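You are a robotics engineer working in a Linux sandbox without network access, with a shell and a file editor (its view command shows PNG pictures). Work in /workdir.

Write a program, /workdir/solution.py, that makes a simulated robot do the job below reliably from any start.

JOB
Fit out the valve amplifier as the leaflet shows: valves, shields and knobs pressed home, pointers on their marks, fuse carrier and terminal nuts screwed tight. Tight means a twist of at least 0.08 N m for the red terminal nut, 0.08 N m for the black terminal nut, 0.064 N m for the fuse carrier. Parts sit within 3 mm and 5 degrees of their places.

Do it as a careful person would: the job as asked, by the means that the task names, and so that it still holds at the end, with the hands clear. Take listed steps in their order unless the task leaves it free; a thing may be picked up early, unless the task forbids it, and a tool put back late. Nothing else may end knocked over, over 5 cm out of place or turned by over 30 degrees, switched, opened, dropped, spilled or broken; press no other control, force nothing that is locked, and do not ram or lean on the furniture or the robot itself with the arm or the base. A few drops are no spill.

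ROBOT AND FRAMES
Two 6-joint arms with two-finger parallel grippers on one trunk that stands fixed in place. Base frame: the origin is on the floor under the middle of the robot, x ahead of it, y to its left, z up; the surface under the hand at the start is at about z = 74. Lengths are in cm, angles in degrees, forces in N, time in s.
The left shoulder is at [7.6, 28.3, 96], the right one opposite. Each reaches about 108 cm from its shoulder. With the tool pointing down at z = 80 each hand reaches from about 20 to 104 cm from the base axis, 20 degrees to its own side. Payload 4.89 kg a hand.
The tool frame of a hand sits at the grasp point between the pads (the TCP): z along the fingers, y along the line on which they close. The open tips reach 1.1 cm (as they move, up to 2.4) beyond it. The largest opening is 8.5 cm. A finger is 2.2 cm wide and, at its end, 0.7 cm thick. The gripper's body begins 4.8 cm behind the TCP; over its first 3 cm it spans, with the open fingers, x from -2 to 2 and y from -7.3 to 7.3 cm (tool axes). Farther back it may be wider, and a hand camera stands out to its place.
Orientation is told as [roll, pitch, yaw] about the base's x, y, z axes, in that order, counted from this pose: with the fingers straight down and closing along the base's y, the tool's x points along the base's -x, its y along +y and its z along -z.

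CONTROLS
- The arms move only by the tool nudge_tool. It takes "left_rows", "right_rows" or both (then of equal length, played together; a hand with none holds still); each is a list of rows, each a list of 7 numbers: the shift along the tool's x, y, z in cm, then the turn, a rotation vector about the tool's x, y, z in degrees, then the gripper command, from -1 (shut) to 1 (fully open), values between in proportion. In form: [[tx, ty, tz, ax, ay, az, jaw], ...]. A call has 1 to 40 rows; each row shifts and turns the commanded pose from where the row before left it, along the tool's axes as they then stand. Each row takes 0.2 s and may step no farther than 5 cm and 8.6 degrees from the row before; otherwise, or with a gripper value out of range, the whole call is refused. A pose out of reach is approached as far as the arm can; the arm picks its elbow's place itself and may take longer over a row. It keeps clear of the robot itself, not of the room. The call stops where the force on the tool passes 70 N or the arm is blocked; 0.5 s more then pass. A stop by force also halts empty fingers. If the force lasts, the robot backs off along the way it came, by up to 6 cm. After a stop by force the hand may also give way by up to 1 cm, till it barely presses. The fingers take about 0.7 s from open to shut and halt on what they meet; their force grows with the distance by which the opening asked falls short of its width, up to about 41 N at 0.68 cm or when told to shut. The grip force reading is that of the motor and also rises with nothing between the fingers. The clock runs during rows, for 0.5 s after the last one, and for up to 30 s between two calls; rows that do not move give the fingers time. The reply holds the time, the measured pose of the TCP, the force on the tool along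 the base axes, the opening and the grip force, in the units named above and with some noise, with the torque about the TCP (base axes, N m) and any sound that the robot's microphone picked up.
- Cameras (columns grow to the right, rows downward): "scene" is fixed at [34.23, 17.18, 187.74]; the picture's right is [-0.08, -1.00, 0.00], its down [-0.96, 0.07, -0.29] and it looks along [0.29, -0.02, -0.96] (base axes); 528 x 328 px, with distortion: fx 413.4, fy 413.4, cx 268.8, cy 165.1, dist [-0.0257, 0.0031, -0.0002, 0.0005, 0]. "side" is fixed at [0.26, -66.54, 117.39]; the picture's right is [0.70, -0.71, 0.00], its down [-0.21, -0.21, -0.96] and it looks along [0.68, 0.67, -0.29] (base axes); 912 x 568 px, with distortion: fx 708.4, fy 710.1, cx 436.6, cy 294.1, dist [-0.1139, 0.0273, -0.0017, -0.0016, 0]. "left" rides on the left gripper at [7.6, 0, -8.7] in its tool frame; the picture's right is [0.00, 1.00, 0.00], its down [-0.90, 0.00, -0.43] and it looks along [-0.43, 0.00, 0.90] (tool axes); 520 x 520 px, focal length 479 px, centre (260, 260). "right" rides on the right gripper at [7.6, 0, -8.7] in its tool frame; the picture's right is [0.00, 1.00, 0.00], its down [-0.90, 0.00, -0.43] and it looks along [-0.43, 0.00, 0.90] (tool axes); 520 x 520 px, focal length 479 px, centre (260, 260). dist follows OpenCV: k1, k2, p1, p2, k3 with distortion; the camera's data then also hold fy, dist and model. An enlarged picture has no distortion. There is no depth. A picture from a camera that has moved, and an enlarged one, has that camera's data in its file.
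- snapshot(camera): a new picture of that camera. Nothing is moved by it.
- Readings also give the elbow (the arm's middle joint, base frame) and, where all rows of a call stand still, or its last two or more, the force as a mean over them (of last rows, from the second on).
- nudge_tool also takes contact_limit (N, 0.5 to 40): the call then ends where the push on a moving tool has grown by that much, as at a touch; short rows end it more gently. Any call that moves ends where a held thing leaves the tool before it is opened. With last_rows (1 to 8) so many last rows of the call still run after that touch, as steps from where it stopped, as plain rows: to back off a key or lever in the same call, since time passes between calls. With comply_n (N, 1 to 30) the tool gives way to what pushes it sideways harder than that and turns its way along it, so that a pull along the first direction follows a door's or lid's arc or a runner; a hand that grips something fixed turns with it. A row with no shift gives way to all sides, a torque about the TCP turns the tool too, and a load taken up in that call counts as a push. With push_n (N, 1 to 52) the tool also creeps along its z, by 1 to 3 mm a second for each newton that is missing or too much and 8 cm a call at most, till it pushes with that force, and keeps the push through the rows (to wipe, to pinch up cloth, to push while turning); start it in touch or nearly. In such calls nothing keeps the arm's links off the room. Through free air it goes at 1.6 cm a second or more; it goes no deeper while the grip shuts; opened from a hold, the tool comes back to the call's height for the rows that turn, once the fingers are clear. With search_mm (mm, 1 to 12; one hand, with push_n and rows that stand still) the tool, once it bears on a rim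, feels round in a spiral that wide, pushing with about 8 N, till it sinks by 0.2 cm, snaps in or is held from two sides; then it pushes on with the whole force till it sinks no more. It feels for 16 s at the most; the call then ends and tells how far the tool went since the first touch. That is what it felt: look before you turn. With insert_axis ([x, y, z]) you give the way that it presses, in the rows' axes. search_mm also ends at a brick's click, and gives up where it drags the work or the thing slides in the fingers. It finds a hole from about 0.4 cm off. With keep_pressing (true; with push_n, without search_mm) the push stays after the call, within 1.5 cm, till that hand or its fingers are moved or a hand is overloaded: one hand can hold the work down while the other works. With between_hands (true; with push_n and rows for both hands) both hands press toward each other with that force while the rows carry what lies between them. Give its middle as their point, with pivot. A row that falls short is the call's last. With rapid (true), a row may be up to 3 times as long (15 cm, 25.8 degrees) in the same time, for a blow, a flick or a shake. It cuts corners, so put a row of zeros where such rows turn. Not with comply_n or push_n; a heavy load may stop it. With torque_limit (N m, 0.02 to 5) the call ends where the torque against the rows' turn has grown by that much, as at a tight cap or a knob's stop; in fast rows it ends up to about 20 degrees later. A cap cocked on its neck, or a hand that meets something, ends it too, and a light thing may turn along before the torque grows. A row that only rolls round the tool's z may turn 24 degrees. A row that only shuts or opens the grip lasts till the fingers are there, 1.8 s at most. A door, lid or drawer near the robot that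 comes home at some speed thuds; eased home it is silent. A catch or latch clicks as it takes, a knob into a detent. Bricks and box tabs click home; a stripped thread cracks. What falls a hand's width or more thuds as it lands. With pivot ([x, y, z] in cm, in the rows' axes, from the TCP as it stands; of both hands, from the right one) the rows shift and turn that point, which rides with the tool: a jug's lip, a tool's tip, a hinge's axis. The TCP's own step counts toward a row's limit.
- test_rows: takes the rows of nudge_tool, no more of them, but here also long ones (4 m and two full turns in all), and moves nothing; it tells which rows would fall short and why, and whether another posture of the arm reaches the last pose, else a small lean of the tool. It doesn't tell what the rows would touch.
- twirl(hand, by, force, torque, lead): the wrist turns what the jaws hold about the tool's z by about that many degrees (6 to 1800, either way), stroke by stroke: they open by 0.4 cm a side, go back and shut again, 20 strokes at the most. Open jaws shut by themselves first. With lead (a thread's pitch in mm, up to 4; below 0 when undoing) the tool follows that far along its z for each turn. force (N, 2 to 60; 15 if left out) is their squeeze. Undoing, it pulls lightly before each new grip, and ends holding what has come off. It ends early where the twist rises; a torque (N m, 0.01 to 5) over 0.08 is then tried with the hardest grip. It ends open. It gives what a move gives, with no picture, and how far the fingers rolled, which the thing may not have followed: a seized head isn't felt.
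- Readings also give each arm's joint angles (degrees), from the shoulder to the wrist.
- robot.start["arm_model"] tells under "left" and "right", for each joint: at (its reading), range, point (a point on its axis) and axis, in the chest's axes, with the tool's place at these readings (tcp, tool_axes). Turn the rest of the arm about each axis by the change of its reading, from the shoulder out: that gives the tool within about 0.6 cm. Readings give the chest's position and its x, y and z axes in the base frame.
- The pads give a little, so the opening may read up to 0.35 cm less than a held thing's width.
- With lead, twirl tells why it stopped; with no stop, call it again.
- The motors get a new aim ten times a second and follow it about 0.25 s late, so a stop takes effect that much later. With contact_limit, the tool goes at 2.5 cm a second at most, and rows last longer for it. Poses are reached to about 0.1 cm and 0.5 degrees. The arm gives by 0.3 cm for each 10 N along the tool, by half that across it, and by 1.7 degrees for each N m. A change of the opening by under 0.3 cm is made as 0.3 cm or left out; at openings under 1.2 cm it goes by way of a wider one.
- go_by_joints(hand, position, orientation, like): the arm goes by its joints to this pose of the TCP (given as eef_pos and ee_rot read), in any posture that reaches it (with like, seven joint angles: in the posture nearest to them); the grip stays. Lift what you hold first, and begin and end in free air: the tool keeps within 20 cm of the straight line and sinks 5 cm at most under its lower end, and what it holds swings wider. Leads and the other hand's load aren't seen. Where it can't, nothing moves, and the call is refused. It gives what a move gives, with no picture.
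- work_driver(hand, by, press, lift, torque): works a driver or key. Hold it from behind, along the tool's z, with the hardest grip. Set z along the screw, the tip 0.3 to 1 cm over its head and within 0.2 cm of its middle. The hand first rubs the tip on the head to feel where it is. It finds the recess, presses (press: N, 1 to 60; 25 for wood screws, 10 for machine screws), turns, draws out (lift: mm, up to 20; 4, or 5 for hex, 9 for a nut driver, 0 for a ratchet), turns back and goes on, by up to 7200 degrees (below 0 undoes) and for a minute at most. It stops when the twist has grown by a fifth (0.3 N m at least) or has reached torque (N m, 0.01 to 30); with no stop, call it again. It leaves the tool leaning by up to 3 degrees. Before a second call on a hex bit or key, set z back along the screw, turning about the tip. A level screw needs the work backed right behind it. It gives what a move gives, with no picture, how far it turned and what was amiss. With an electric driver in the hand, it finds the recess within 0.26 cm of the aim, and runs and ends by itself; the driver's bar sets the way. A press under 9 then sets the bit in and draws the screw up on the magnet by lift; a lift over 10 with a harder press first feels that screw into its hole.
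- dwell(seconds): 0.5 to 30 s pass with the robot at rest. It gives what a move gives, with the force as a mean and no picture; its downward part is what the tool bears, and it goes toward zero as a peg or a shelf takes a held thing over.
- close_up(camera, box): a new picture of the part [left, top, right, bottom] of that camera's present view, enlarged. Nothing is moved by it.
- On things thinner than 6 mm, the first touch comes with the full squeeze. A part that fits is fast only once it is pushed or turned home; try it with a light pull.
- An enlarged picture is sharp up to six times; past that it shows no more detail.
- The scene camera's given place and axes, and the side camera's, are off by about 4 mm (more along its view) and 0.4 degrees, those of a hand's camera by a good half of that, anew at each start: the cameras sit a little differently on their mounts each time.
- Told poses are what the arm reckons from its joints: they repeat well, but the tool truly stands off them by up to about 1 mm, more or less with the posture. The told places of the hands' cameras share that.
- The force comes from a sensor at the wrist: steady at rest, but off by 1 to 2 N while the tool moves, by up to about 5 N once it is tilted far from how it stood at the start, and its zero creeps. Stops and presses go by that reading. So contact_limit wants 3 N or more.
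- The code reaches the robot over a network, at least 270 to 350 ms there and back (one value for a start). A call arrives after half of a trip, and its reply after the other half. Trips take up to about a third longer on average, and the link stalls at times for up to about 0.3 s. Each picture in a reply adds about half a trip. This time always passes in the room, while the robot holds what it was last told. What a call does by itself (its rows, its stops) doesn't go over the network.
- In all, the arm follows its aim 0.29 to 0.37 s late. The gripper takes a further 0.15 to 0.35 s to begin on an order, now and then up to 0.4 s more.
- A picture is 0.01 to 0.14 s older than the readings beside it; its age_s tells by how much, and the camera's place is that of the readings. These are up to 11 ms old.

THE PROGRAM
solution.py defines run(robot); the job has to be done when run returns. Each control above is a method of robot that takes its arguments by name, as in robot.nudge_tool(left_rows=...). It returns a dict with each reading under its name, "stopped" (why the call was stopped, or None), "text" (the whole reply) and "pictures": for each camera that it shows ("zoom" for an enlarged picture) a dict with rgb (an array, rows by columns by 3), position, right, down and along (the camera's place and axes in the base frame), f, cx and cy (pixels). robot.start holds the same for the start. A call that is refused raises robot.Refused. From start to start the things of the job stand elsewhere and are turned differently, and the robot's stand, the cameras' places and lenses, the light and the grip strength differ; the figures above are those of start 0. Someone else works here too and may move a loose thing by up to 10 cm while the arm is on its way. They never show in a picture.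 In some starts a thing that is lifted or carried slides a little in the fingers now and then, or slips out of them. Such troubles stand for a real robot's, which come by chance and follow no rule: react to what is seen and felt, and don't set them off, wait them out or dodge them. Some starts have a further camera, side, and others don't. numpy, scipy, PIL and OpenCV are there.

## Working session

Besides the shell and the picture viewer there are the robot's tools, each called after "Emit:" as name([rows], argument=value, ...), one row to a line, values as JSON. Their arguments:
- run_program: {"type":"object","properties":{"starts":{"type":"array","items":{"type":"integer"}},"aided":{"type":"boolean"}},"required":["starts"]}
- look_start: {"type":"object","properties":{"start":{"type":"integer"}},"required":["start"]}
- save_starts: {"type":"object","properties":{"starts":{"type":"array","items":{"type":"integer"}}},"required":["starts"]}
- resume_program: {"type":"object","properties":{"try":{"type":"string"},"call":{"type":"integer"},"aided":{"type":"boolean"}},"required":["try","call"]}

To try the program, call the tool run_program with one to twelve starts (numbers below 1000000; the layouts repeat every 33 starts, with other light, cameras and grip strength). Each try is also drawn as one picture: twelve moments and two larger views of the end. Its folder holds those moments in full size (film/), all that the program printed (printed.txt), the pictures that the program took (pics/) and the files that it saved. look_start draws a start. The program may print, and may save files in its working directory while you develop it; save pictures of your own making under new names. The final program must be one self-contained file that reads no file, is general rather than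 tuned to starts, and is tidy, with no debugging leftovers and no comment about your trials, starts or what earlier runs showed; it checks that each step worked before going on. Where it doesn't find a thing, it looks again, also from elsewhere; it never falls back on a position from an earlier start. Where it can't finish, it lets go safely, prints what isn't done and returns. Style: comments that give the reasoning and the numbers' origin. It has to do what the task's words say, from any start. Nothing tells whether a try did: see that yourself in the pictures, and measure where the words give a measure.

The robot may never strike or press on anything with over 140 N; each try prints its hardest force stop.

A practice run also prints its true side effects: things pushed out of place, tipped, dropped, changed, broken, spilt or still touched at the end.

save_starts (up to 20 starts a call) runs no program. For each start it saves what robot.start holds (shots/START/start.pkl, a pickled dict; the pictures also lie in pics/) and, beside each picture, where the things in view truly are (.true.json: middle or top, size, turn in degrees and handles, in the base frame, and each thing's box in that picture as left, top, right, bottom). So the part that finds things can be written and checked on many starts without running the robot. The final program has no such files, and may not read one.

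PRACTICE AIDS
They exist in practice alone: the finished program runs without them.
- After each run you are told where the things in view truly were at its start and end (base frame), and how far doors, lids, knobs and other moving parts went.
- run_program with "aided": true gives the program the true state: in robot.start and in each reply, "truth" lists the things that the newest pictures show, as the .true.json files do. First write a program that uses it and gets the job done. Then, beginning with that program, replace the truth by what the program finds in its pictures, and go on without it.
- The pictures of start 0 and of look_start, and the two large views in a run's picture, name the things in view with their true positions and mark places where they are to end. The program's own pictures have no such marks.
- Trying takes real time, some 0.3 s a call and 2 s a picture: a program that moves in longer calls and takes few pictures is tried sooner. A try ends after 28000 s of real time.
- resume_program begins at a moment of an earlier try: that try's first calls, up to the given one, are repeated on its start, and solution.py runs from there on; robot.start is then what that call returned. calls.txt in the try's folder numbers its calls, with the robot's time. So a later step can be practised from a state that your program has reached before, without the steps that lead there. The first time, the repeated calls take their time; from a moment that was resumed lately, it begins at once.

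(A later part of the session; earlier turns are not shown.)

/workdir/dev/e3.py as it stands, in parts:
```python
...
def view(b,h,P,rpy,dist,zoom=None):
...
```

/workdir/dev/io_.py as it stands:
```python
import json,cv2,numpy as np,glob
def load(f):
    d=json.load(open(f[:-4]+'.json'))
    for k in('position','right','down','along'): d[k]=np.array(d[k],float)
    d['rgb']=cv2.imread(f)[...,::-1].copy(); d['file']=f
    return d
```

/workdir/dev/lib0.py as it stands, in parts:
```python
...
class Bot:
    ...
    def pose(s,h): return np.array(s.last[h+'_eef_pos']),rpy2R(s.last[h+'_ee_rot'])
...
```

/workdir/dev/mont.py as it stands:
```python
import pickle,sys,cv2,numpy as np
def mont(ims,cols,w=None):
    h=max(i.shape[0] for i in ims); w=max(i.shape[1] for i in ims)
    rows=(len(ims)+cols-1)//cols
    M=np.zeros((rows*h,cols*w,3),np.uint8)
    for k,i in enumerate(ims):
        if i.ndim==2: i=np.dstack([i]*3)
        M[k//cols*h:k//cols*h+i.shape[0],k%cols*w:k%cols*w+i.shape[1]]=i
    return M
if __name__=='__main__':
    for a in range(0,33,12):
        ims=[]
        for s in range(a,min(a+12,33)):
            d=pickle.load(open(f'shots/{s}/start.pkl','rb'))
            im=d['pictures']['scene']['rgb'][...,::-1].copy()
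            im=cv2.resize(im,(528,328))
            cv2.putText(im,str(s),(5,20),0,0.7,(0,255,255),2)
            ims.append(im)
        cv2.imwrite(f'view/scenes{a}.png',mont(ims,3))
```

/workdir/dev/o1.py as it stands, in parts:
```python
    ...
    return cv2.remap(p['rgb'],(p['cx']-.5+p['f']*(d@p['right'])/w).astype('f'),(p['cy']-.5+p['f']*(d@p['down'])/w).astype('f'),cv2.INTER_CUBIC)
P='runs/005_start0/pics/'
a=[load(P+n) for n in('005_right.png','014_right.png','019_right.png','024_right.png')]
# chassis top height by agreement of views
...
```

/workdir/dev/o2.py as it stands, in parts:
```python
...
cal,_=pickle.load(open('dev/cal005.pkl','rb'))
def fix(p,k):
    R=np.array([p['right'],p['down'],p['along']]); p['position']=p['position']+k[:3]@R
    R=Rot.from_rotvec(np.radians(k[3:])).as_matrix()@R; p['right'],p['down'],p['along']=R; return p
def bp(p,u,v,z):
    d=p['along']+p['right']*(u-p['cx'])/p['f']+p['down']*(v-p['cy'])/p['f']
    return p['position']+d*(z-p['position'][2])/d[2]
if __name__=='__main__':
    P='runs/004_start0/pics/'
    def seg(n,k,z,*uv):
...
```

View /workdir/view/a.png

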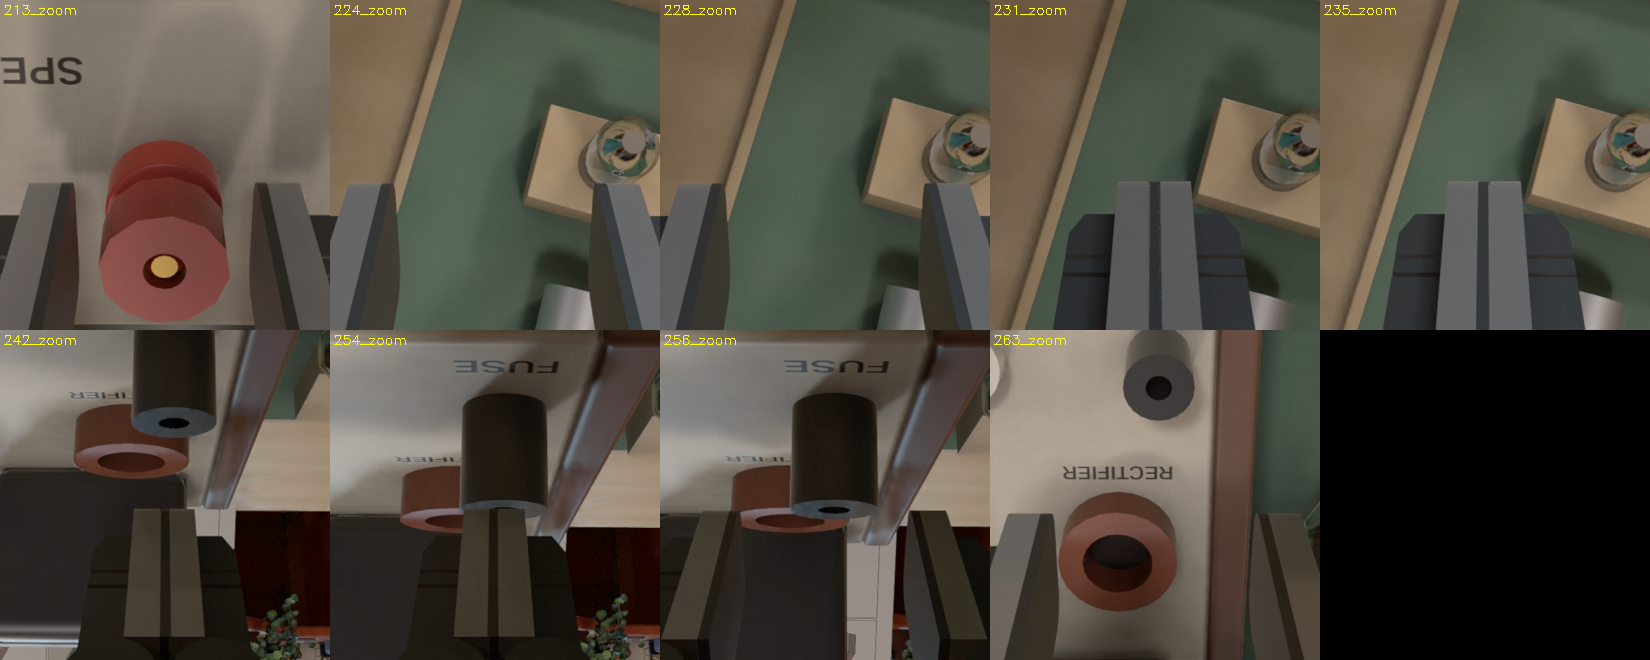

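```bash
cd /workdir; cat > dev/o3.py <<'EOF'
import sys; sys.path.insert(0,'dev')
from o2 import *
from mont import mont
def grid(p,O,U,V,ur,vr,res,step=2):
    # picture resampled on the plane O+u*U+v*V, with ticks
    u=np.arange(ur[0],ur[1],res*np.sign(ur[1]-ur[0])); v=np.arange(vr[0],vr[1],res*np.sign(vr[1]-vr[0]))
    d=np.array(O)+u[None,:,None]*np.array(U)+v[:,None,None]*np.array(V)-p['position']; w=d@p['along']
    im=cv2.remap(p['rgb'],(p['cx']-.5+p['f']*(d@p['right'])/w).astype('f'),(p['cy']-.5+p['f']*(d@p['down'])/w).astype('f'),cv2.INTER_CUBIC)[...,::-1]
    im=(255*(im/255.)**0.65).astype(np.uint8).copy(); ov=im.copy()
    for a in np.arange(np.ceil(min(ur)/step)*step,max(ur),step):
        i=int(round(abs(a-ur[0])/res)); cv2.line(ov,(i,0),(i,im.shape[0]),(0,255,255)); cv2.putText(im,'%g'%a,(i+2,12),0,.4,(0,255,255))
    for a in np.arange(np.ceil(min(vr)/step)*step,max(vr),step):
        i=int(round(abs(a-vr[0])/res)); cv2.line(ov,(0,i),(im.shape[1],i),(0,255,255)); cv2.putText(im,'%g'%a,(2,i-2),0,.4,(0,255,255))
    return cv2.addWeighted(im,.8,ov,.2,0)
if __name__=='__main__':
    P='runs/005_start0/pics/'
    def tri(*obs):
        A=np.zeros((3,3));b=np.zeros(3)
        for n,k,u,v in obs:
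            p=fix(load(P+n),cal[k]); d=bp(p,u*1.3,v*1.3,0)-p['position']; d/=np.linalg.norm(d); M=np.eye(3)-np.outer(d,d); A+=M; b+=M@p['position']
        return np.linalg.solve(A,b)-[73,3,0]
    print('leaflet top left',tri(('038_right.png',0,278,278),('078_left.png',1,399,150)))
    print('leaflet top right',tri(('038_right.png',0,3,229),('078_left.png',1,217,300)))
    print('leaflet foot right',bp(fix(load(P+'029_right.png'),cal[0]),233*1.3,246*1.3,74)-[73,3,0],bp(fix(load(P+'029_right.png'),cal[0]),229*1.3,372*1.3,74)-[73,3,0])
    print('leaflet foot left',bp(fix(load(P+'069_left.png'),cal[1]),115*1.3,258*1.3,74)-[73,3,0],bp(fix(load(P+'069_left.png'),cal[1]),118*1.3,386*1.3,74)-[73,3,0])
    l=fix(load(P+'069_left.png'),cal[1]); r=fix(load(P+'029_right.png'),cal[0])
    O=lambda z:[73,3,z]
    ims=[grid(l,O(76.2),[0,1,0],[1,0,0],(44,14),(15,-9),0.04),grid(l,O(77),[0,1,0],[1,0,0],(44,14),(15,-9),0.04),grid(r,O(76.2),[0,1,0],[1,0,0],(-14,-44),(15,-9),0.04),grid(r,O(77),[0,1,0],[1,0,0],(-14,-44),(15,-9),0.04)]
    cv2.imwrite('view/a.png',mont(ims,2))
    P='runs/004_start0/pics/'
    ims=[]
    p=fix(load(P+'046_right.png'),cal[0]); ims.append(grid(p,[60,15,105],[-1,0,0],[0,0,-1],(-8,14),(-20,4),0.04))
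    for n in('049','051','053'):
        p=fix(load(P+n+'_right.png'),cal[0]); ims.append(grid(p,[60,15,105],[-1,0,0],[0,0,-1],(-10,10),(-20,4),0.04))
    cv2.imwrite('view/b.png',mont(ims,2))
EOF
python3 dev/o3.py
```

```text
leaflet top left [ 29.13  17.07 100.75]
leaflet top right [ 27.82 -21.73 100.9 ]
leaflet foot right [ 14.46 -23.67  74.  ] [ 33.27 -24.02  74.  ]
leaflet foot left [15.44 17.86 74.  ] [34.39 17.59 74.  ]
```

View /workdir/view/a.png

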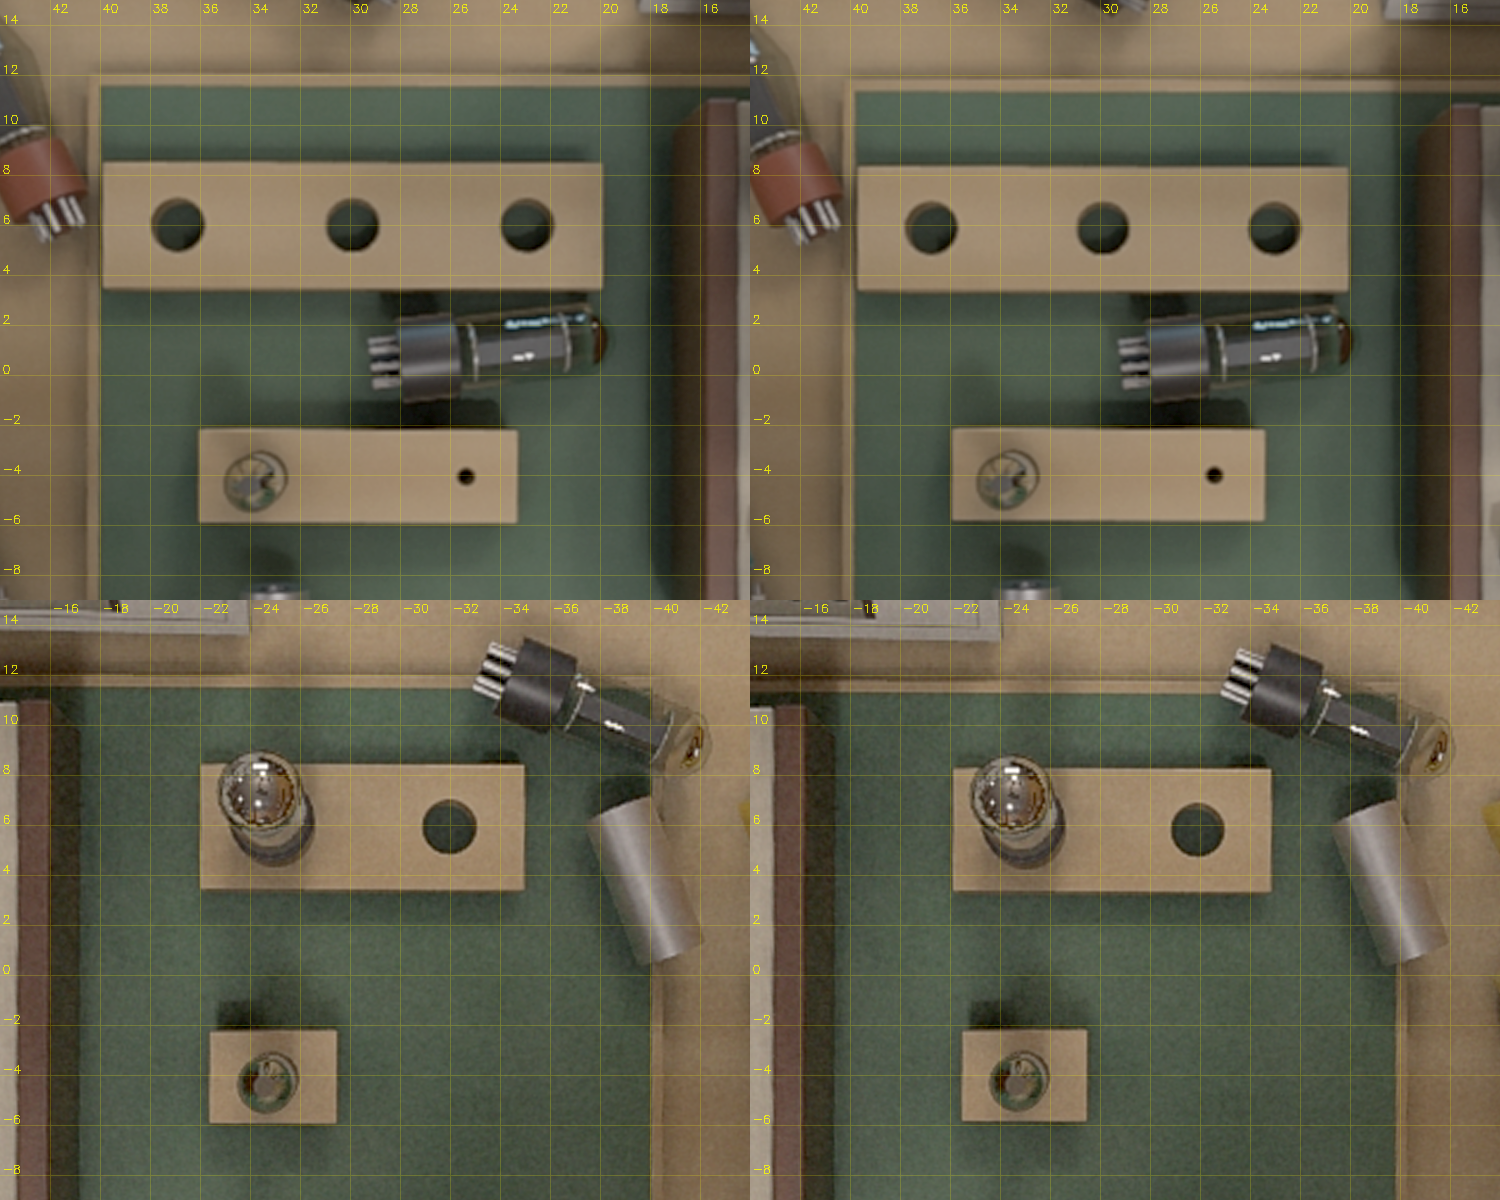

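View /workdir/view/b.png

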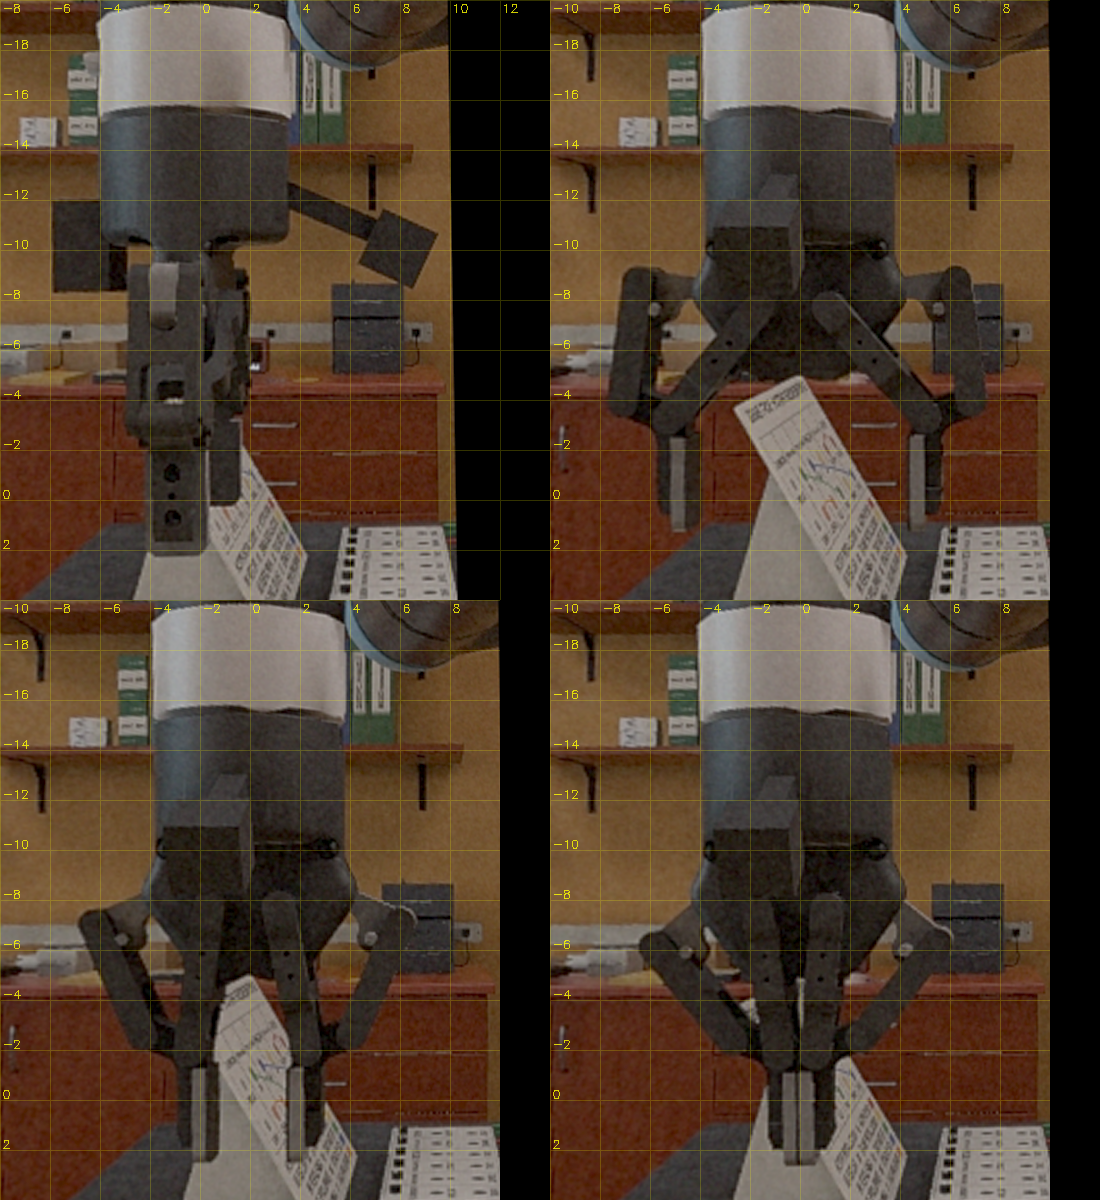

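```bash
cd /workdir; cat > dev/truth.py <<'EOF'
import json,glob,numpy as np
def things(s):
    seen={}
    for f in glob.glob(f'/workdir/shots/{s%33}/pics/*.true.json'):
        for t in json.load(open(f))['things']: seen[(t['name'],tuple(t['centre']))]=t
    return list(seen.values())
def chassis(s):
    v=[t['centre'] for t in things(s) if t['name']=='small valve']
    return np.array([v[0][0]+4,min(a[1] for a in v)+25,0])
EOF
cat > dev/o4.py <<'EOF'
import sys; sys.path.insert(0,'dev')
from truth import *
from mont import mont
import pickle,cv2
ims=[]
for s in range(33):
    p=pickle.load(open(f'shots/{s}/start.pkl','rb'))['pictures']['scene']
    O=chassis(s)+[14.5,0,74]; V=np.array([14,0,26.8]);V/=np.linalg.norm(V)
    u=np.arange(34,-34,-.25);v=np.arange(38,-8,-.25)
    d=O+u[None,:,None]*np.array([0,1,0])+v[:,None,None]*V-p['position']
    c=np.dstack([d@p['right'],d@p['down'],d@p['along']]).reshape(-1,3)
    uv=cv2.projectPoints(c,np.zeros(3),np.zeros(3),np.array([[p['f'],0,p['cx']],[0,p['fy'],p['cy']],[0,0,1]]),np.array(p['dist'],float))[0].reshape(len(v),len(u),2).astype('f')
    im=cv2.remap(p['rgb'],uv[...,0],uv[...,1],1)[...,::-1].copy()
    cv2.rectangle(im,(int((34-18)*4),int((38-30)*4)),(int((34+24)*4),int(38*4)),(0,255,255))
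    cv2.putText(im,str(s),(2,14),0,.5,(0,255,255)); ims.append(im)
cv2.imwrite('view/a.png',mont(ims,6))
import collections
for s in range(33):
    print(s,chassis(s)[:2],[ (t['name'][:4],(np.array(t['centre'])-chassis(s)).round(1).tolist()) for t in things(s) if t['name'][:4] in('teal','dust','gree','ampl')], p['rgb'].shape) if s<8 else 0
EOF
python3 dev/o4.py
```

```text
0 [73.  3.] [('teal', [-9.1, 56.0, 77.5])] (328, 528, 3)
1 [83.  8.] [('teal', [-9.1, 56.0, 77.5])] (328, 528, 3)
2 [ 83. -12.] [('dust', [-5.3, -52.2, 75.6])] (328, 528, 3)
3 [73.  3.] [('ampl', [0.0, 0.0, 80.5])] (328, 528, 3)
4 [73. -2.] [('ampl', [0.0, 0.0, 80.5])] (328, 528, 3)
5 [ 83. -12.] [] (328, 528, 3)
6 [83. -2.] [('teal', [-9.1, 56.0, 77.5])] (328, 528, 3)
7 [83. -7.] [('ampl', [0.0, 0.0, 80.5])] (328, 528, 3)
```

View /workdir/view/a.png

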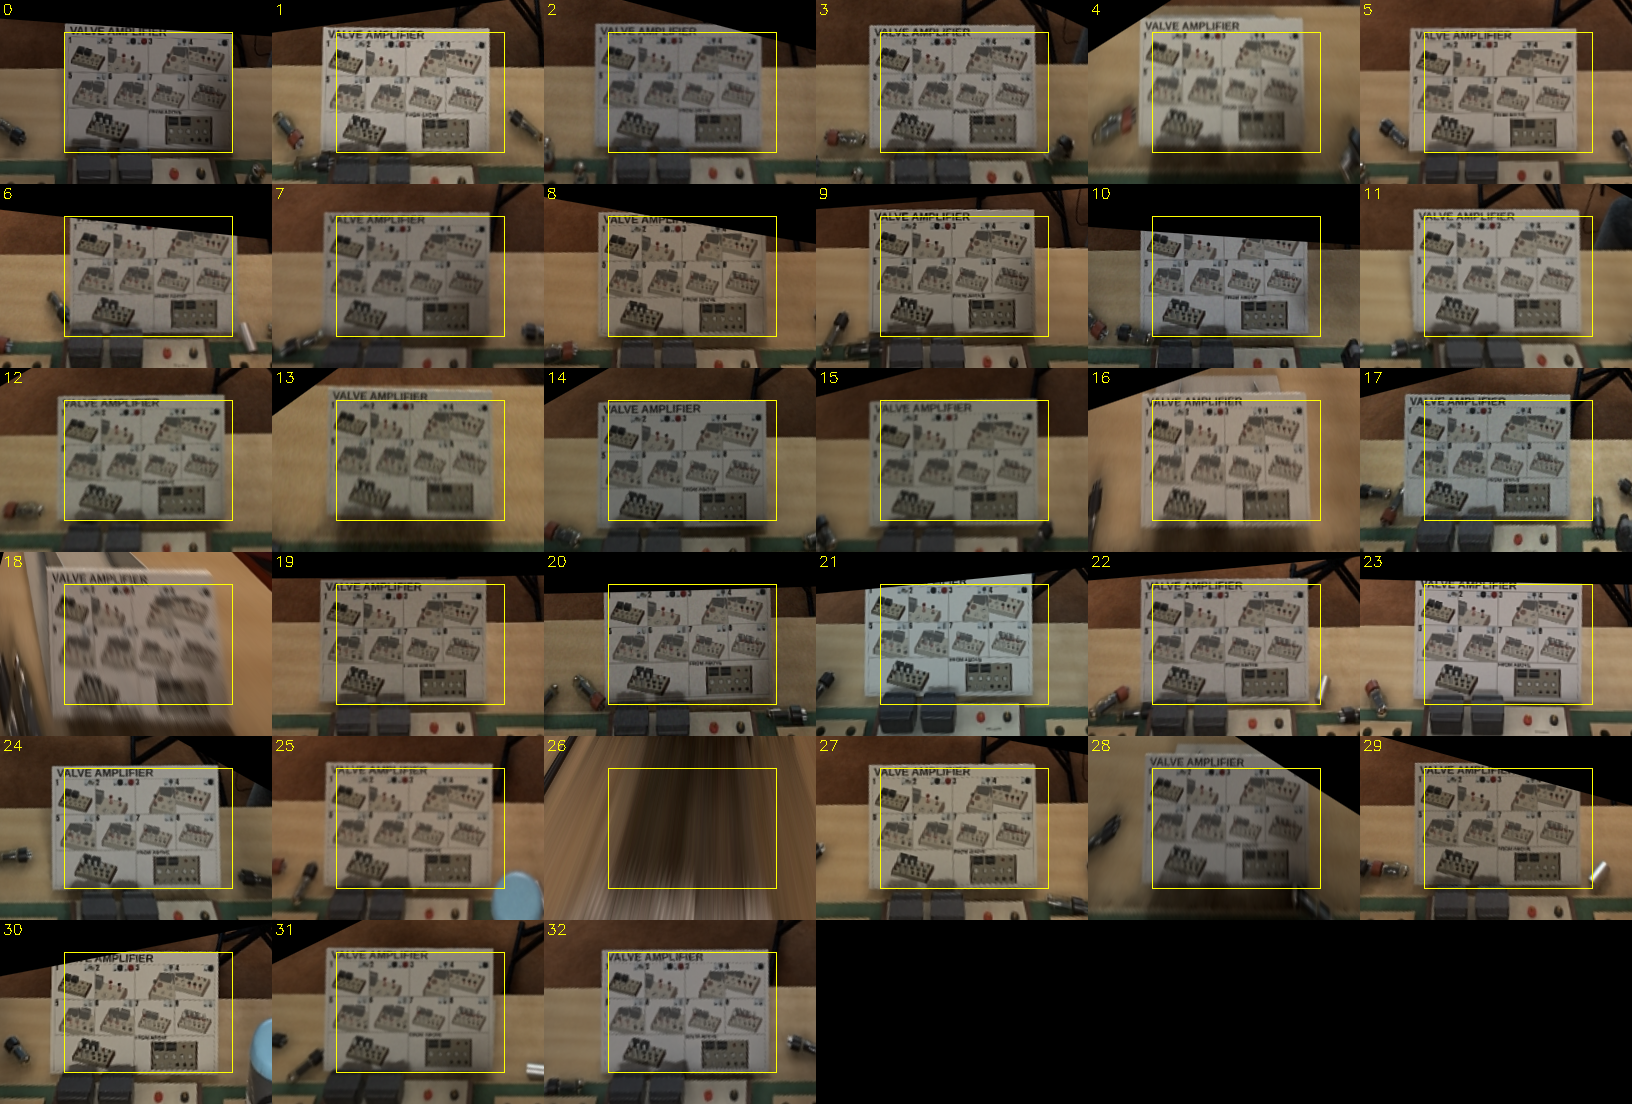

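```bash
cd /workdir; cat > dev/o5.py <<'EOF'
import sys; sys.path.insert(0,'dev')
from lib0 import *
from mont import mont
np.set_printoptions(precision=4,suppress=True,linewidth=160)
ims=[]
for s in range(33):
    d=pickle.load(open(f'shots/{s}/start.pkl','rb'))
    for h in('left','right'):
        p=d['pictures'][h]; R=np.array(d['arm_model'][h]['tool_axes']).T
        if s<6: print(s,h,R.T@(p['position']-d[h+'_eef_pos']),R.T@p['right'],R.T@p['along'],d[h+'_grip_width'])
        if s<8 : ims.append(cv2.resize((255*(p['rgb'][300:,:130,::-1]/255.)**.6).astype(np.uint8),None,fx=1.5,fy=1.5))
cv2.imwrite('view/a.png',mont(ims,8))
EOF
python3 dev/o5.py
```

```text
0 left [ 7.5369 -0.0863 -8.704 ] [ 0.0008  1.     -0.0015] [-0.4301  0.0015  0.9028] 8.53
0 right [ 7.6269 -0.0835 -8.664 ] [ 0.001   1.     -0.0014] [-0.4301  0.0017  0.9028] 8.53
1 left [ 7.5692 -0.0368 -8.7234] [0.0012 1.     0.0006] [-0.4306 -0.      0.9026] 8.53
1 right [ 7.6017 -0.0597 -8.6785] [0.0014 1.     0.0011] [-0.4305 -0.0002  0.9026] 8.53
2 left [ 7.5966 -0.0368 -8.7155] [0.0001 1.     0.0015] [-0.4314 -0.0013  0.9022] 8.5
2 right [ 7.6617  0.0371 -8.6785] [0.0003 1.     0.0012] [-0.4316 -0.001   0.9021] 8.5
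3 left [ 7.5708 -0.0773 -8.7166] [ 0.0001  1.     -0.0017] [-0.431   0.0017  0.9024] 8.52
3 right [ 7.6831  0.0016 -8.6462] [-0.0002  1.     -0.0015] [-0.4312  0.0012  0.9022] 8.52
4 left [ 7.5097 -0.0323 -8.699 ] [-0.0012  1.      0.0004] [-0.4313 -0.0008  0.9021] 8.53
4 right [ 7.592  -0.1012 -8.6493] [-0.0016  1.      0.0004] [-0.4313 -0.0011  0.9023] 8.53
5 left [ 7.6339  0.0733 -8.6954] [0.0002 1.     0.0003] [-0.4304 -0.0002  0.9026] 8.53
5 right [ 7.5645  0.129  -8.6572] [0.0006 1.     0.0005] [-0.4301 -0.0002  0.9028] 8.53
```

View /workdir/view/a.png

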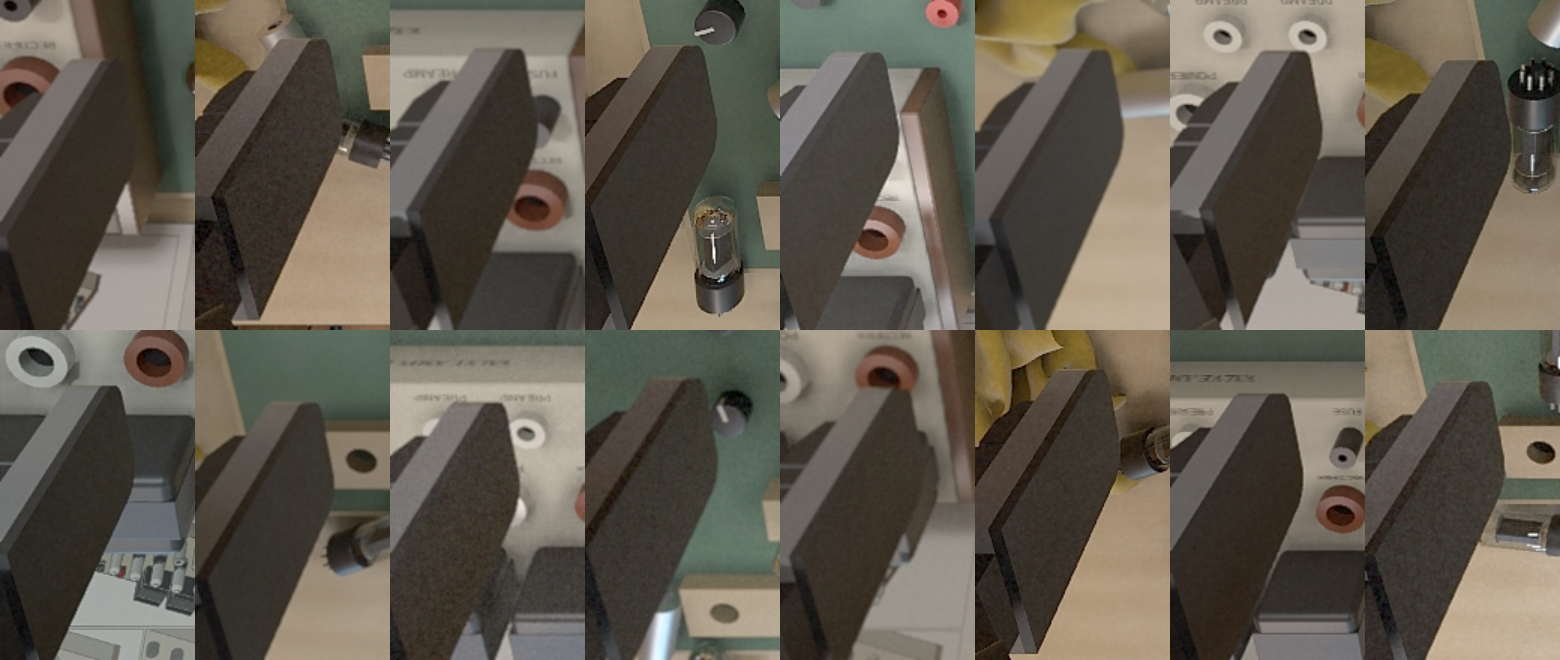

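```bash
mkdir -p /workdir/src; cd /workdir; cat > src/10_geometry.py <<'EOF'
from collections import namedtuple
from dataclasses import dataclass, field, replace
from functools import lru_cache
import itertools

import cv2
import numpy as np
from scipy.spatial.transform import Rotation

# ----------------------------------------------------------------------------
# Geometry (cm and degrees throughout)
# ----------------------------------------------------------------------------

X, Y, UP = np.eye(3)
HANDS = ("left", "right")
SIDE = {"left": 1.0, "right": -1.0}

# A pose is a position p and a matrix R whose columns are the frame's axes.
# Most functions also take stacks of them.
Pose = namedtuple("Pose", "p R")


class Trouble(Exception):
    """A step did not work; the message says what was seen or felt."""


def unit(v):
    v = np.asarray(v, float)
    return v / np.maximum(np.linalg.norm(v, axis=-1, keepdims=True), 1e-12)


def length(v):
    return np.linalg.norm(v, axis=-1)


def dot(a, b):
    return np.sum(a * b, axis=-1)


def turn(rotation_vector):
    return Rotation.from_rotvec(rotation_vector, degrees=True).as_matrix()


def turn_between(Ra, Rb):
    """The rotation vector from axes Ra to axes Rb, along the axes Ra."""
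    return Rotation.from_matrix(np.swapaxes(Ra, -1, -2) @ Rb).as_rotvec(degrees=True)


def angle(a, b):
    return np.degrees(np.arccos(np.clip(dot(unit(a), unit(b)), -1, 1)))


def heading(degrees):
    a = np.radians(degrees)
    return np.stack([np.cos(a), np.sin(a), np.zeros_like(a)], -1)


def bearing(v):
    return np.degrees(np.arctan2(v[..., 1], v[..., 0]))


def wrap(degrees):
    return (degrees + 180) % 360 - 180


def axes_about(z, hint=UP):
    """Axes with this z, and with x as near to the hint as it can be."""
    x = hint - dot(hint, z)[..., None] * z
    spare = X - z[..., :1] * z
    x = unit(np.where(length(x)[..., None] > 1e-3, x, spare))
    return np.stack([x, np.cross(z, x), z], -1)


def tool_axes(roll, pitch, yaw):
    """The tool's axes for an orientation as the robot tells it."""
    lean = Rotation.from_euler("xyz", [roll, pitch, yaw], degrees=True).as_matrix()
    return lean @ np.diag([-1.0, 1.0, -1.0])


def place(pose, points):
    """Points given in a frame (or in each of a stack), in the frame's parent."""
    return pose.p[..., None, :] + points @ np.swapaxes(pose.R, -1, -2)


def compose(a, b):
    return Pose(a.p + (a.R @ b.p[..., None])[..., 0], a.R @ b.R)


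def inverse(a):
    back = np.swapaxes(a.R, -1, -2)
    return Pose(-(back @ a.p[..., None])[..., 0], back)


def shifted(pose, by):
    return Pose(pose.p + by, pose.R)


def pick_out(poses, index):
    return Pose(poses.p[index], poses.R[index])


def stack(poses):
    return Pose(np.array([a.p for a in poses]), np.array([a.R for a in poses]))


@dataclass
class Solid:
    """A box, or a cylinder about its z, with its half sizes."""
    pose: Pose
    half: np.ndarray
    round: bool = False

    def distance(self, points):
        """Signed distance from the surface."""
        q = np.abs((points - self.pose.p) @ self.pose.R)
        if self.round:
            q = [np.hypot(q[..., 0], q[..., 1]) - self.half[0], q[..., 2] - self.half[2]]
        else:
            q = [q[..., k] - self.half[k] for k in range(3)]
        outside = np.sqrt(sum(np.maximum(a, 0) ** 2 for a in q))
        return outside + np.minimum(np.maximum.reduce(q), 0)

    def hides(self, eye, points):
        """Which points lie behind or within this solid, seen from the eye."""
        o = (eye - self.pose.p) @ self.pose.R
        d = (points - eye) @ self.pose.R
        d = np.where(np.abs(d) < 1e-9, 1e-9, d)
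        a, b = (-self.half - o) / d, (self.half - o) / d
        enter, leave = np.minimum(a, b).max(-1), np.maximum(a, b).min(-1)
        if self.round:
            dd = d[..., 0] ** 2 + d[..., 1] ** 2
            middle = -(d[..., 0] * o[0] + d[..., 1] * o[1]) / dd
            square = middle ** 2 - (o[0] ** 2 + o[1] ** 2 - self.half[0] ** 2) / dd
            half_chord = np.sqrt(np.maximum(square, 0))
            enter = np.maximum(enter, middle - half_chord)
            leave = np.minimum(leave, middle + half_chord)
        return (enter < leave) & (enter < 1) & (leave > 0)


def box(frame, xs, ys, zs):
    low, high = np.array([xs, ys, zs], float).T
    return Solid(Pose(place(frame, (low + high)[None] / 2)[0], frame.R), (high - low) / 2)


def cylinder(frame, x, y, radius, zs):
    solid = box(frame, (x - radius, x + radius), (y - radius, y + radius), zs)
    return replace(solid, round=True)


def clearance(solids, centres, radii):
    """Per row of spheres, the least gap to any solid (3 cm counts as far)."""
    gap = np.full(centres.shape[:-1], 3.0)
    flat = centres.reshape(-1, 3)
    radii = np.broadcast_to(radii, gap.shape).ravel()
    gap = gap.ravel()
    for solid in solids:
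        extent = np.abs(solid.pose.R) @ solid.half + 3.0
        near = np.nonzero(np.abs(flat[:, 2] - solid.pose.p[2]) < extent[2] + radii)[0]
        for k in (0, 1):
            near = near[np.abs(flat[near, k] - solid.pose.p[k]) < extent[k] + radii[near]]
        if len(near):
            gap[near] = np.minimum(gap[near], solid.distance(flat[near]) - radii[near])
    return gap.reshape(centres.shape[:-1]).min(-1)


def hidden(solids, eye, points):
    behind = np.zeros(points.shape[:-1], bool)
    for solid in solids:
        behind |= solid.hides(eye, points)
    return behind


EOF
cat > src/20_robot.py <<'EOF'
# ----------------------------------------------------------------------------
# The robot's shape and kinematics
# ----------------------------------------------------------------------------

# Link lengths, read off robot.start["arm_model"] with all joints at zero. The
# right arm is the mirror image of the left.
SHOULDER = np.array([6.0, 42.0, 96.0])
UPPER_ARM, FOREARM, WRIST_SIDE, WRIST_LINK, WRIST_TO_TCP = 42.5, 39.2, 13.4, 10.0, 24.2
# The joints' ranges less a few degrees. The elbow stays bent and the fifth joint
# away from 0 and 180, where the arm is singular.
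JOINT_LOW = np.array([-165, -90, 9, -60, 22, -171])
JOINT_HIGH = np.array([165, 107, 158, 267, 158, 171])

FULL_OPENING = 8.5
# The hand camera in the tool frame; its axes are right, down and along.
CAMERA = Pose(np.array([7.6, 0, -8.7]),
              np.array([[0, -0.9025, -0.4307], [1, 0, 0], [0, -0.4307, 0.9025]]))
PAD_HALF_WIDTH, PAD_LENGTH, PAD_THICKNESS = 1.1, 3.75, 0.7

Posture = namedtuple("Posture", "joints slack elbow wrist_1 wrist_2 across link")


def posture(hand, pose):
    """Inverse kinematics, elbow up. `slack` is the angle left to the nearest
    joint limit: below zero the pose is out of reach."""
    mirror = np.array([1, SIDE[hand], 1])
    x, z = pose.R[..., 0] * mirror, pose.R[..., 2] * mirror
    wrist_2 = pose.p * mirror - WRIST_TO_TCP * z - SHOULDER
    rho = np.maximum(length(wrist_2[..., :2]), WRIST_SIDE + 1e-6)
    swing = bearing(wrist_2) + np.degrees(np.arcsin(WRIST_SIDE / rho))
    out, across = heading(swing), heading(swing + 90)
    link = unit(np.cross(z, across))
    wrist_1 = wrist_2 - WRIST_LINK * link
    r, h = dot(wrist_1, out), wrist_1[..., 2]
    cosine = (r * r + h * h - UPPER_ARM ** 2 - FOREARM ** 2) / (2 * UPPER_ARM * FOREARM)
    bend = np.arccos(np.clip(cosine, -1, 1))
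    lift = np.arctan2(r, h) - np.arctan2(FOREARM * np.sin(bend),
                                         UPPER_ARM + FOREARM * np.cos(bend))
    joints = np.degrees(np.stack([
        -np.radians(swing), lift, bend,
        lift + bend - np.arctan2(-link[..., 2], dot(link, out)),
        np.arccos(np.clip(-dot(z, across), -1, 1)),
        np.arctan2(dot(x, np.cross(z, link)), -dot(x, link))], -1))
    slack = np.minimum(joints - JOINT_LOW, JOINT_HIGH - joints).min(-1)
    elbow = UPPER_ARM * (np.sin(lift)[..., None] * out + np.cos(lift)[..., None] * UP)
    return Posture(joints, slack, *[(a + SHOULDER) * mirror for a in (elbow, wrist_1, wrist_2)],
                   across * mirror, link * mirror)


def with_last_joint(hand, p, z, last_joint):
    """The pose with this TCP, this pointing direction and this wrist roll."""
    link = posture(hand, Pose(p, axes_about(z))).link
    a = np.radians(last_joint)[..., None]
    x = -link * np.cos(a) + SIDE[hand] * np.cross(z, link) * np.sin(a)
    return Pose(p, np.stack([x, np.cross(z, x), z], -1))


def arm_spheres(hand, pose):
    """Spheres round the elbow, forearm and wrist housings: centres and radii."""
    a = posture(hand, pose)
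    forearm_end = a.wrist_1 + (WRIST_SIDE - 0.7) * a.across
    centres = [a.elbow + k * (forearm_end - a.elbow) for k in np.linspace(0, 1, 6)]
    centres += [a.wrist_1 + 5 * a.across, a.wrist_1, a.wrist_1 - 2 * a.link, a.wrist_2,
                a.wrist_2 - 2 * pose.R[..., 2]]
    return np.stack(centres, -2), np.array([7.5, 5.5, 5, 5, 5, 5.5, 5, 5, 5, 5, 5])


def tip_reach(opening):
    """How far the tips reach beyond the TCP: the fingers swing on 5.7 cm links,
    from 1.1 cm when open to 2.4 cm when nearly shut."""
    sideways = 3.72 - (FULL_OPENING - opening) / 2
    return np.sqrt(5.7 ** 2 - sideways ** 2) - 3.24


def hand_spheres(opening):
    """Spheres that fill the hand, in the tool frame: centres and radii. The
    sizes are the data sheet's, and the rest is taken from a side view."""
    y, tip = opening / 2, tip_reach(opening)
    finger = [(x, y + t, tip, 0) for x in (-1.05, 1.05) for t in (0, PAD_THICKNESS)]
    finger += [(x, y + 0.35, tip - d, 0.35) for x in (-0.75, 0, 0.75) for d in (0.35, 1.1)]
    finger += [(x, y + 0.35, tip - d, 0.35) for x in (-0.75, 0.75) for d in (1.9, 2.7, 3.4)]
    finger += [(x, y + 0.95, tip - d, 0.38) for x in (-0.55, 0.55) for d in (0.95, 2, 3)]
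    for x in (-0.9, 0.9):
        finger += [(x, y + 0.9, tip - 4.5, 0.85), (x, y + 2.0, tip - 4.9, 0.8),
                   (x, y / 2 + 4.0, tip - 6.9, 1.0), (x, y / 4 + 5.3, tip - 9.2, 1.1),
                   (x, y / 2 + 1.1, tip - 6.8, 0.9)]
    body = [(x, side, -6.0, 1.2) for x in (-0.8, 0.8) for side in (-1.2, 1.2)]
    body += [(0, side, -8.3, 2.3) for side in (-2, 2)]
    body += [(2.6 * np.cos(a), 2.6 * np.sin(a), -11.4, 1.3) for a in np.arange(8) * np.pi / 4]
    body += [(0, 0, z, 4.0) for z in (-14, -17, -20)]
    body += [(5.3, 0, -11.4, 1.1), (8.1, -0.4, -9.9, 1.75), (8.1, 0.4, -9.9, 1.75)]
    spheres = np.array(finger + [(x, -side, z, r) for x, side, z, r in finger] + body)
    return spheres[:, :3], spheres[:, 3]


def finger_solids(tool, opening):
    """The fingers as boxes, to tell what they hide from the hand's camera."""
    y, tip = opening / 2, tip_reach(opening)
    solids = []
    for side in (-1, 1):
        for half, near, far, zs in ((1.15, 0.0, 0.75, (tip - 4.0, tip + 0.05)),
                                    (1.05, 0.6, 1.45, (tip - 4.0, tip - 0.5)),
                                    (2.0, -0.1, 3.5, (-9.0, tip - 3.9))):
            solids.append(box(tool, (-half, half), sorted((side * (y + near), side * (y + far))), zs))
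    return solids


EOF
cat > dev/t1.py <<'EOF'
exec(open('src/10_geometry.py').read()+open('src/20_robot.py').read())
import pickle
np.set_printoptions(precision=2,suppress=True,linewidth=160)
for s in (0,1,2):
    d=pickle.load(open(f'shots/{s}/start.pkl','rb'))
    for h in HANDS:
        P=Pose(np.array(d[h+'_eef_pos']),tool_axes(*d[h+'_ee_rot'])); a=posture(h,P)
        print(a.joints,d[h+'_joint angles'],a.elbow,d[h+'_elbow'],abs(with_last_joint(h,P.p,P.R[:,2],a.joints[5]).R-P.R).max())
print(posture('right',Pose(np.array([72.04, 3.0, 107.98]),tool_axes(-0.3, -34.7, -0.1))).joints,[29.6, 30.0, 0.0, 74.8, 135.7, 106.6, 25.2])
print(posture('left',Pose(np.array([62.46, 40.38, 92.78]),tool_axes(5.3, 40.6, -161.1))).joints)
print(posture('left',Pose(np.array([79.8, -4, 83.6]),tool_axes(0,0, -170.1))).joints)
print([round(tip_reach(w),2) for w in (0,1,2,3,4,5,8.5)])
EOF
python3 dev/t1.py; head -12 runs/007_start0/printed.txt | cut -c1-200; grep -n "stopped\|rolled" runs/007_start0/printed.txt | cut -c1-250
```

```text
[ -6.81   3.09 104.77 107.85  90.    -6.81] [-6.8, 3.1, 0.0, 104.7, 107.8, 90.0, -6.9] [  8.27  42.27 138.44] [8.41, 41.59, 138.41] 2.7755575615628914e-17
[14.71  5.17 89.37 94.56 89.9  14.71] [14.7, 5.2, 0.0, 89.3, 94.5, 89.9, 14.8] [  9.71 -41.03 138.33] [9.59, -40.31, 138.3] 5.421010862427522e-20
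[ -6.7    6.63 101.72 108.25  90.01  -6.8 ] [-6.7, 6.6, 0.0, 101.7, 108.2, 90.0, -6.8] [ 10.87  42.57 138.22] [11.01, 41.9, 138.21] 3.0140820395097023e-17
[ 16.49  13.99  90.2  104.19  90.    16.49] [16.5, 14.0, 0.0, 90.1, 104.2, 90.0, 16.5] [ 15.85 -39.08 137.24] [15.7, -38.39, 137.18] 2.220446049250313e-16
[ 10.39   1.84  99.96 101.72  89.88  10.49] [10.4, 1.8, 0.0, 100.0, 101.7, 89.9, 10.5] [  7.34  41.75 138.48] [7.2, 41.08, 138.5] 1.1102230246251565e-16
[-11.96  18.59  84.48 103.07  90.   -11.96] [-11.9, 18.6, 0.0, 84.5, 103.0, 90.0, -11.9] [ 19.25 -44.81 136.28] [19.39, -44.11, 136.3] 0.0
[ 29.64  30.05  74.8  135.73 106.67  25.19] [29.6, 30.0, 0.0, 74.8, 135.7, 106.6, 25.2]
[ -12.61   13.45  133.35  187.67   88.81 -175.22]
[  23.07   62.11   39.78  101.89   90.   -147.03]
[np.float64(2.44), np.float64(2.46), np.float64(2.44), np.float64(2.38), np.float64(2.27), np.float64(2.11), np.float64(1.08)]
go 378.0 [79.81, -3.98, 83.63] [0.4, -0.3, 0.0] F [-0.4, 0.3, -0.3] T [-0.05, -0.05, 0.0] w 4.03 0.1 None []
twirl 414.9 [79.85, -4.01, 83.52] [0.3, -0.2, 0.5] F [-0.5, 0.5, 0.2] T [-0.07, -0.08, 0.01] w 2.84 0.1 the twist at the wrist rose to the torque asked for ['fingers rolled: 352.0', 'strokes: 5', 'sto
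t: 414.9
left_eef_pos: [79.85, -4.01, 83.52]
left_ee_rot: [0.3, -0.2, 0.5]
left_ft_force: [-0.5, 0.5, 0.2]
left_mean force: [-0.41, 0.49, 0.09]
left_torque: [-0.07, -0.08, 0.01]
left_grip_width: 2.84
left_grasp_force: 0.1
left_joint angles: [23.2, 62.2, 0.0, 39.7, 101.9, 90.3, 23.6]
left_elbow: [40.3, 26.6, 115.8]
2:twirl 414.9 [79.85, -4.01, 83.52] [0.3, -0.2, 0.5] F [-0.5, 0.5, 0.2] T [-0.07, -0.08, 0.01] w 2.84 0.1 the twist at the wrist rose to the torque asked for ['fingers rolled: 352.0', 'strokes: 5', 'stopped: the twist at the wrist rose to the torque 
24:fingers rolled: 352.0
26:stopped: the twist at the wrist rose to the torque asked for
```

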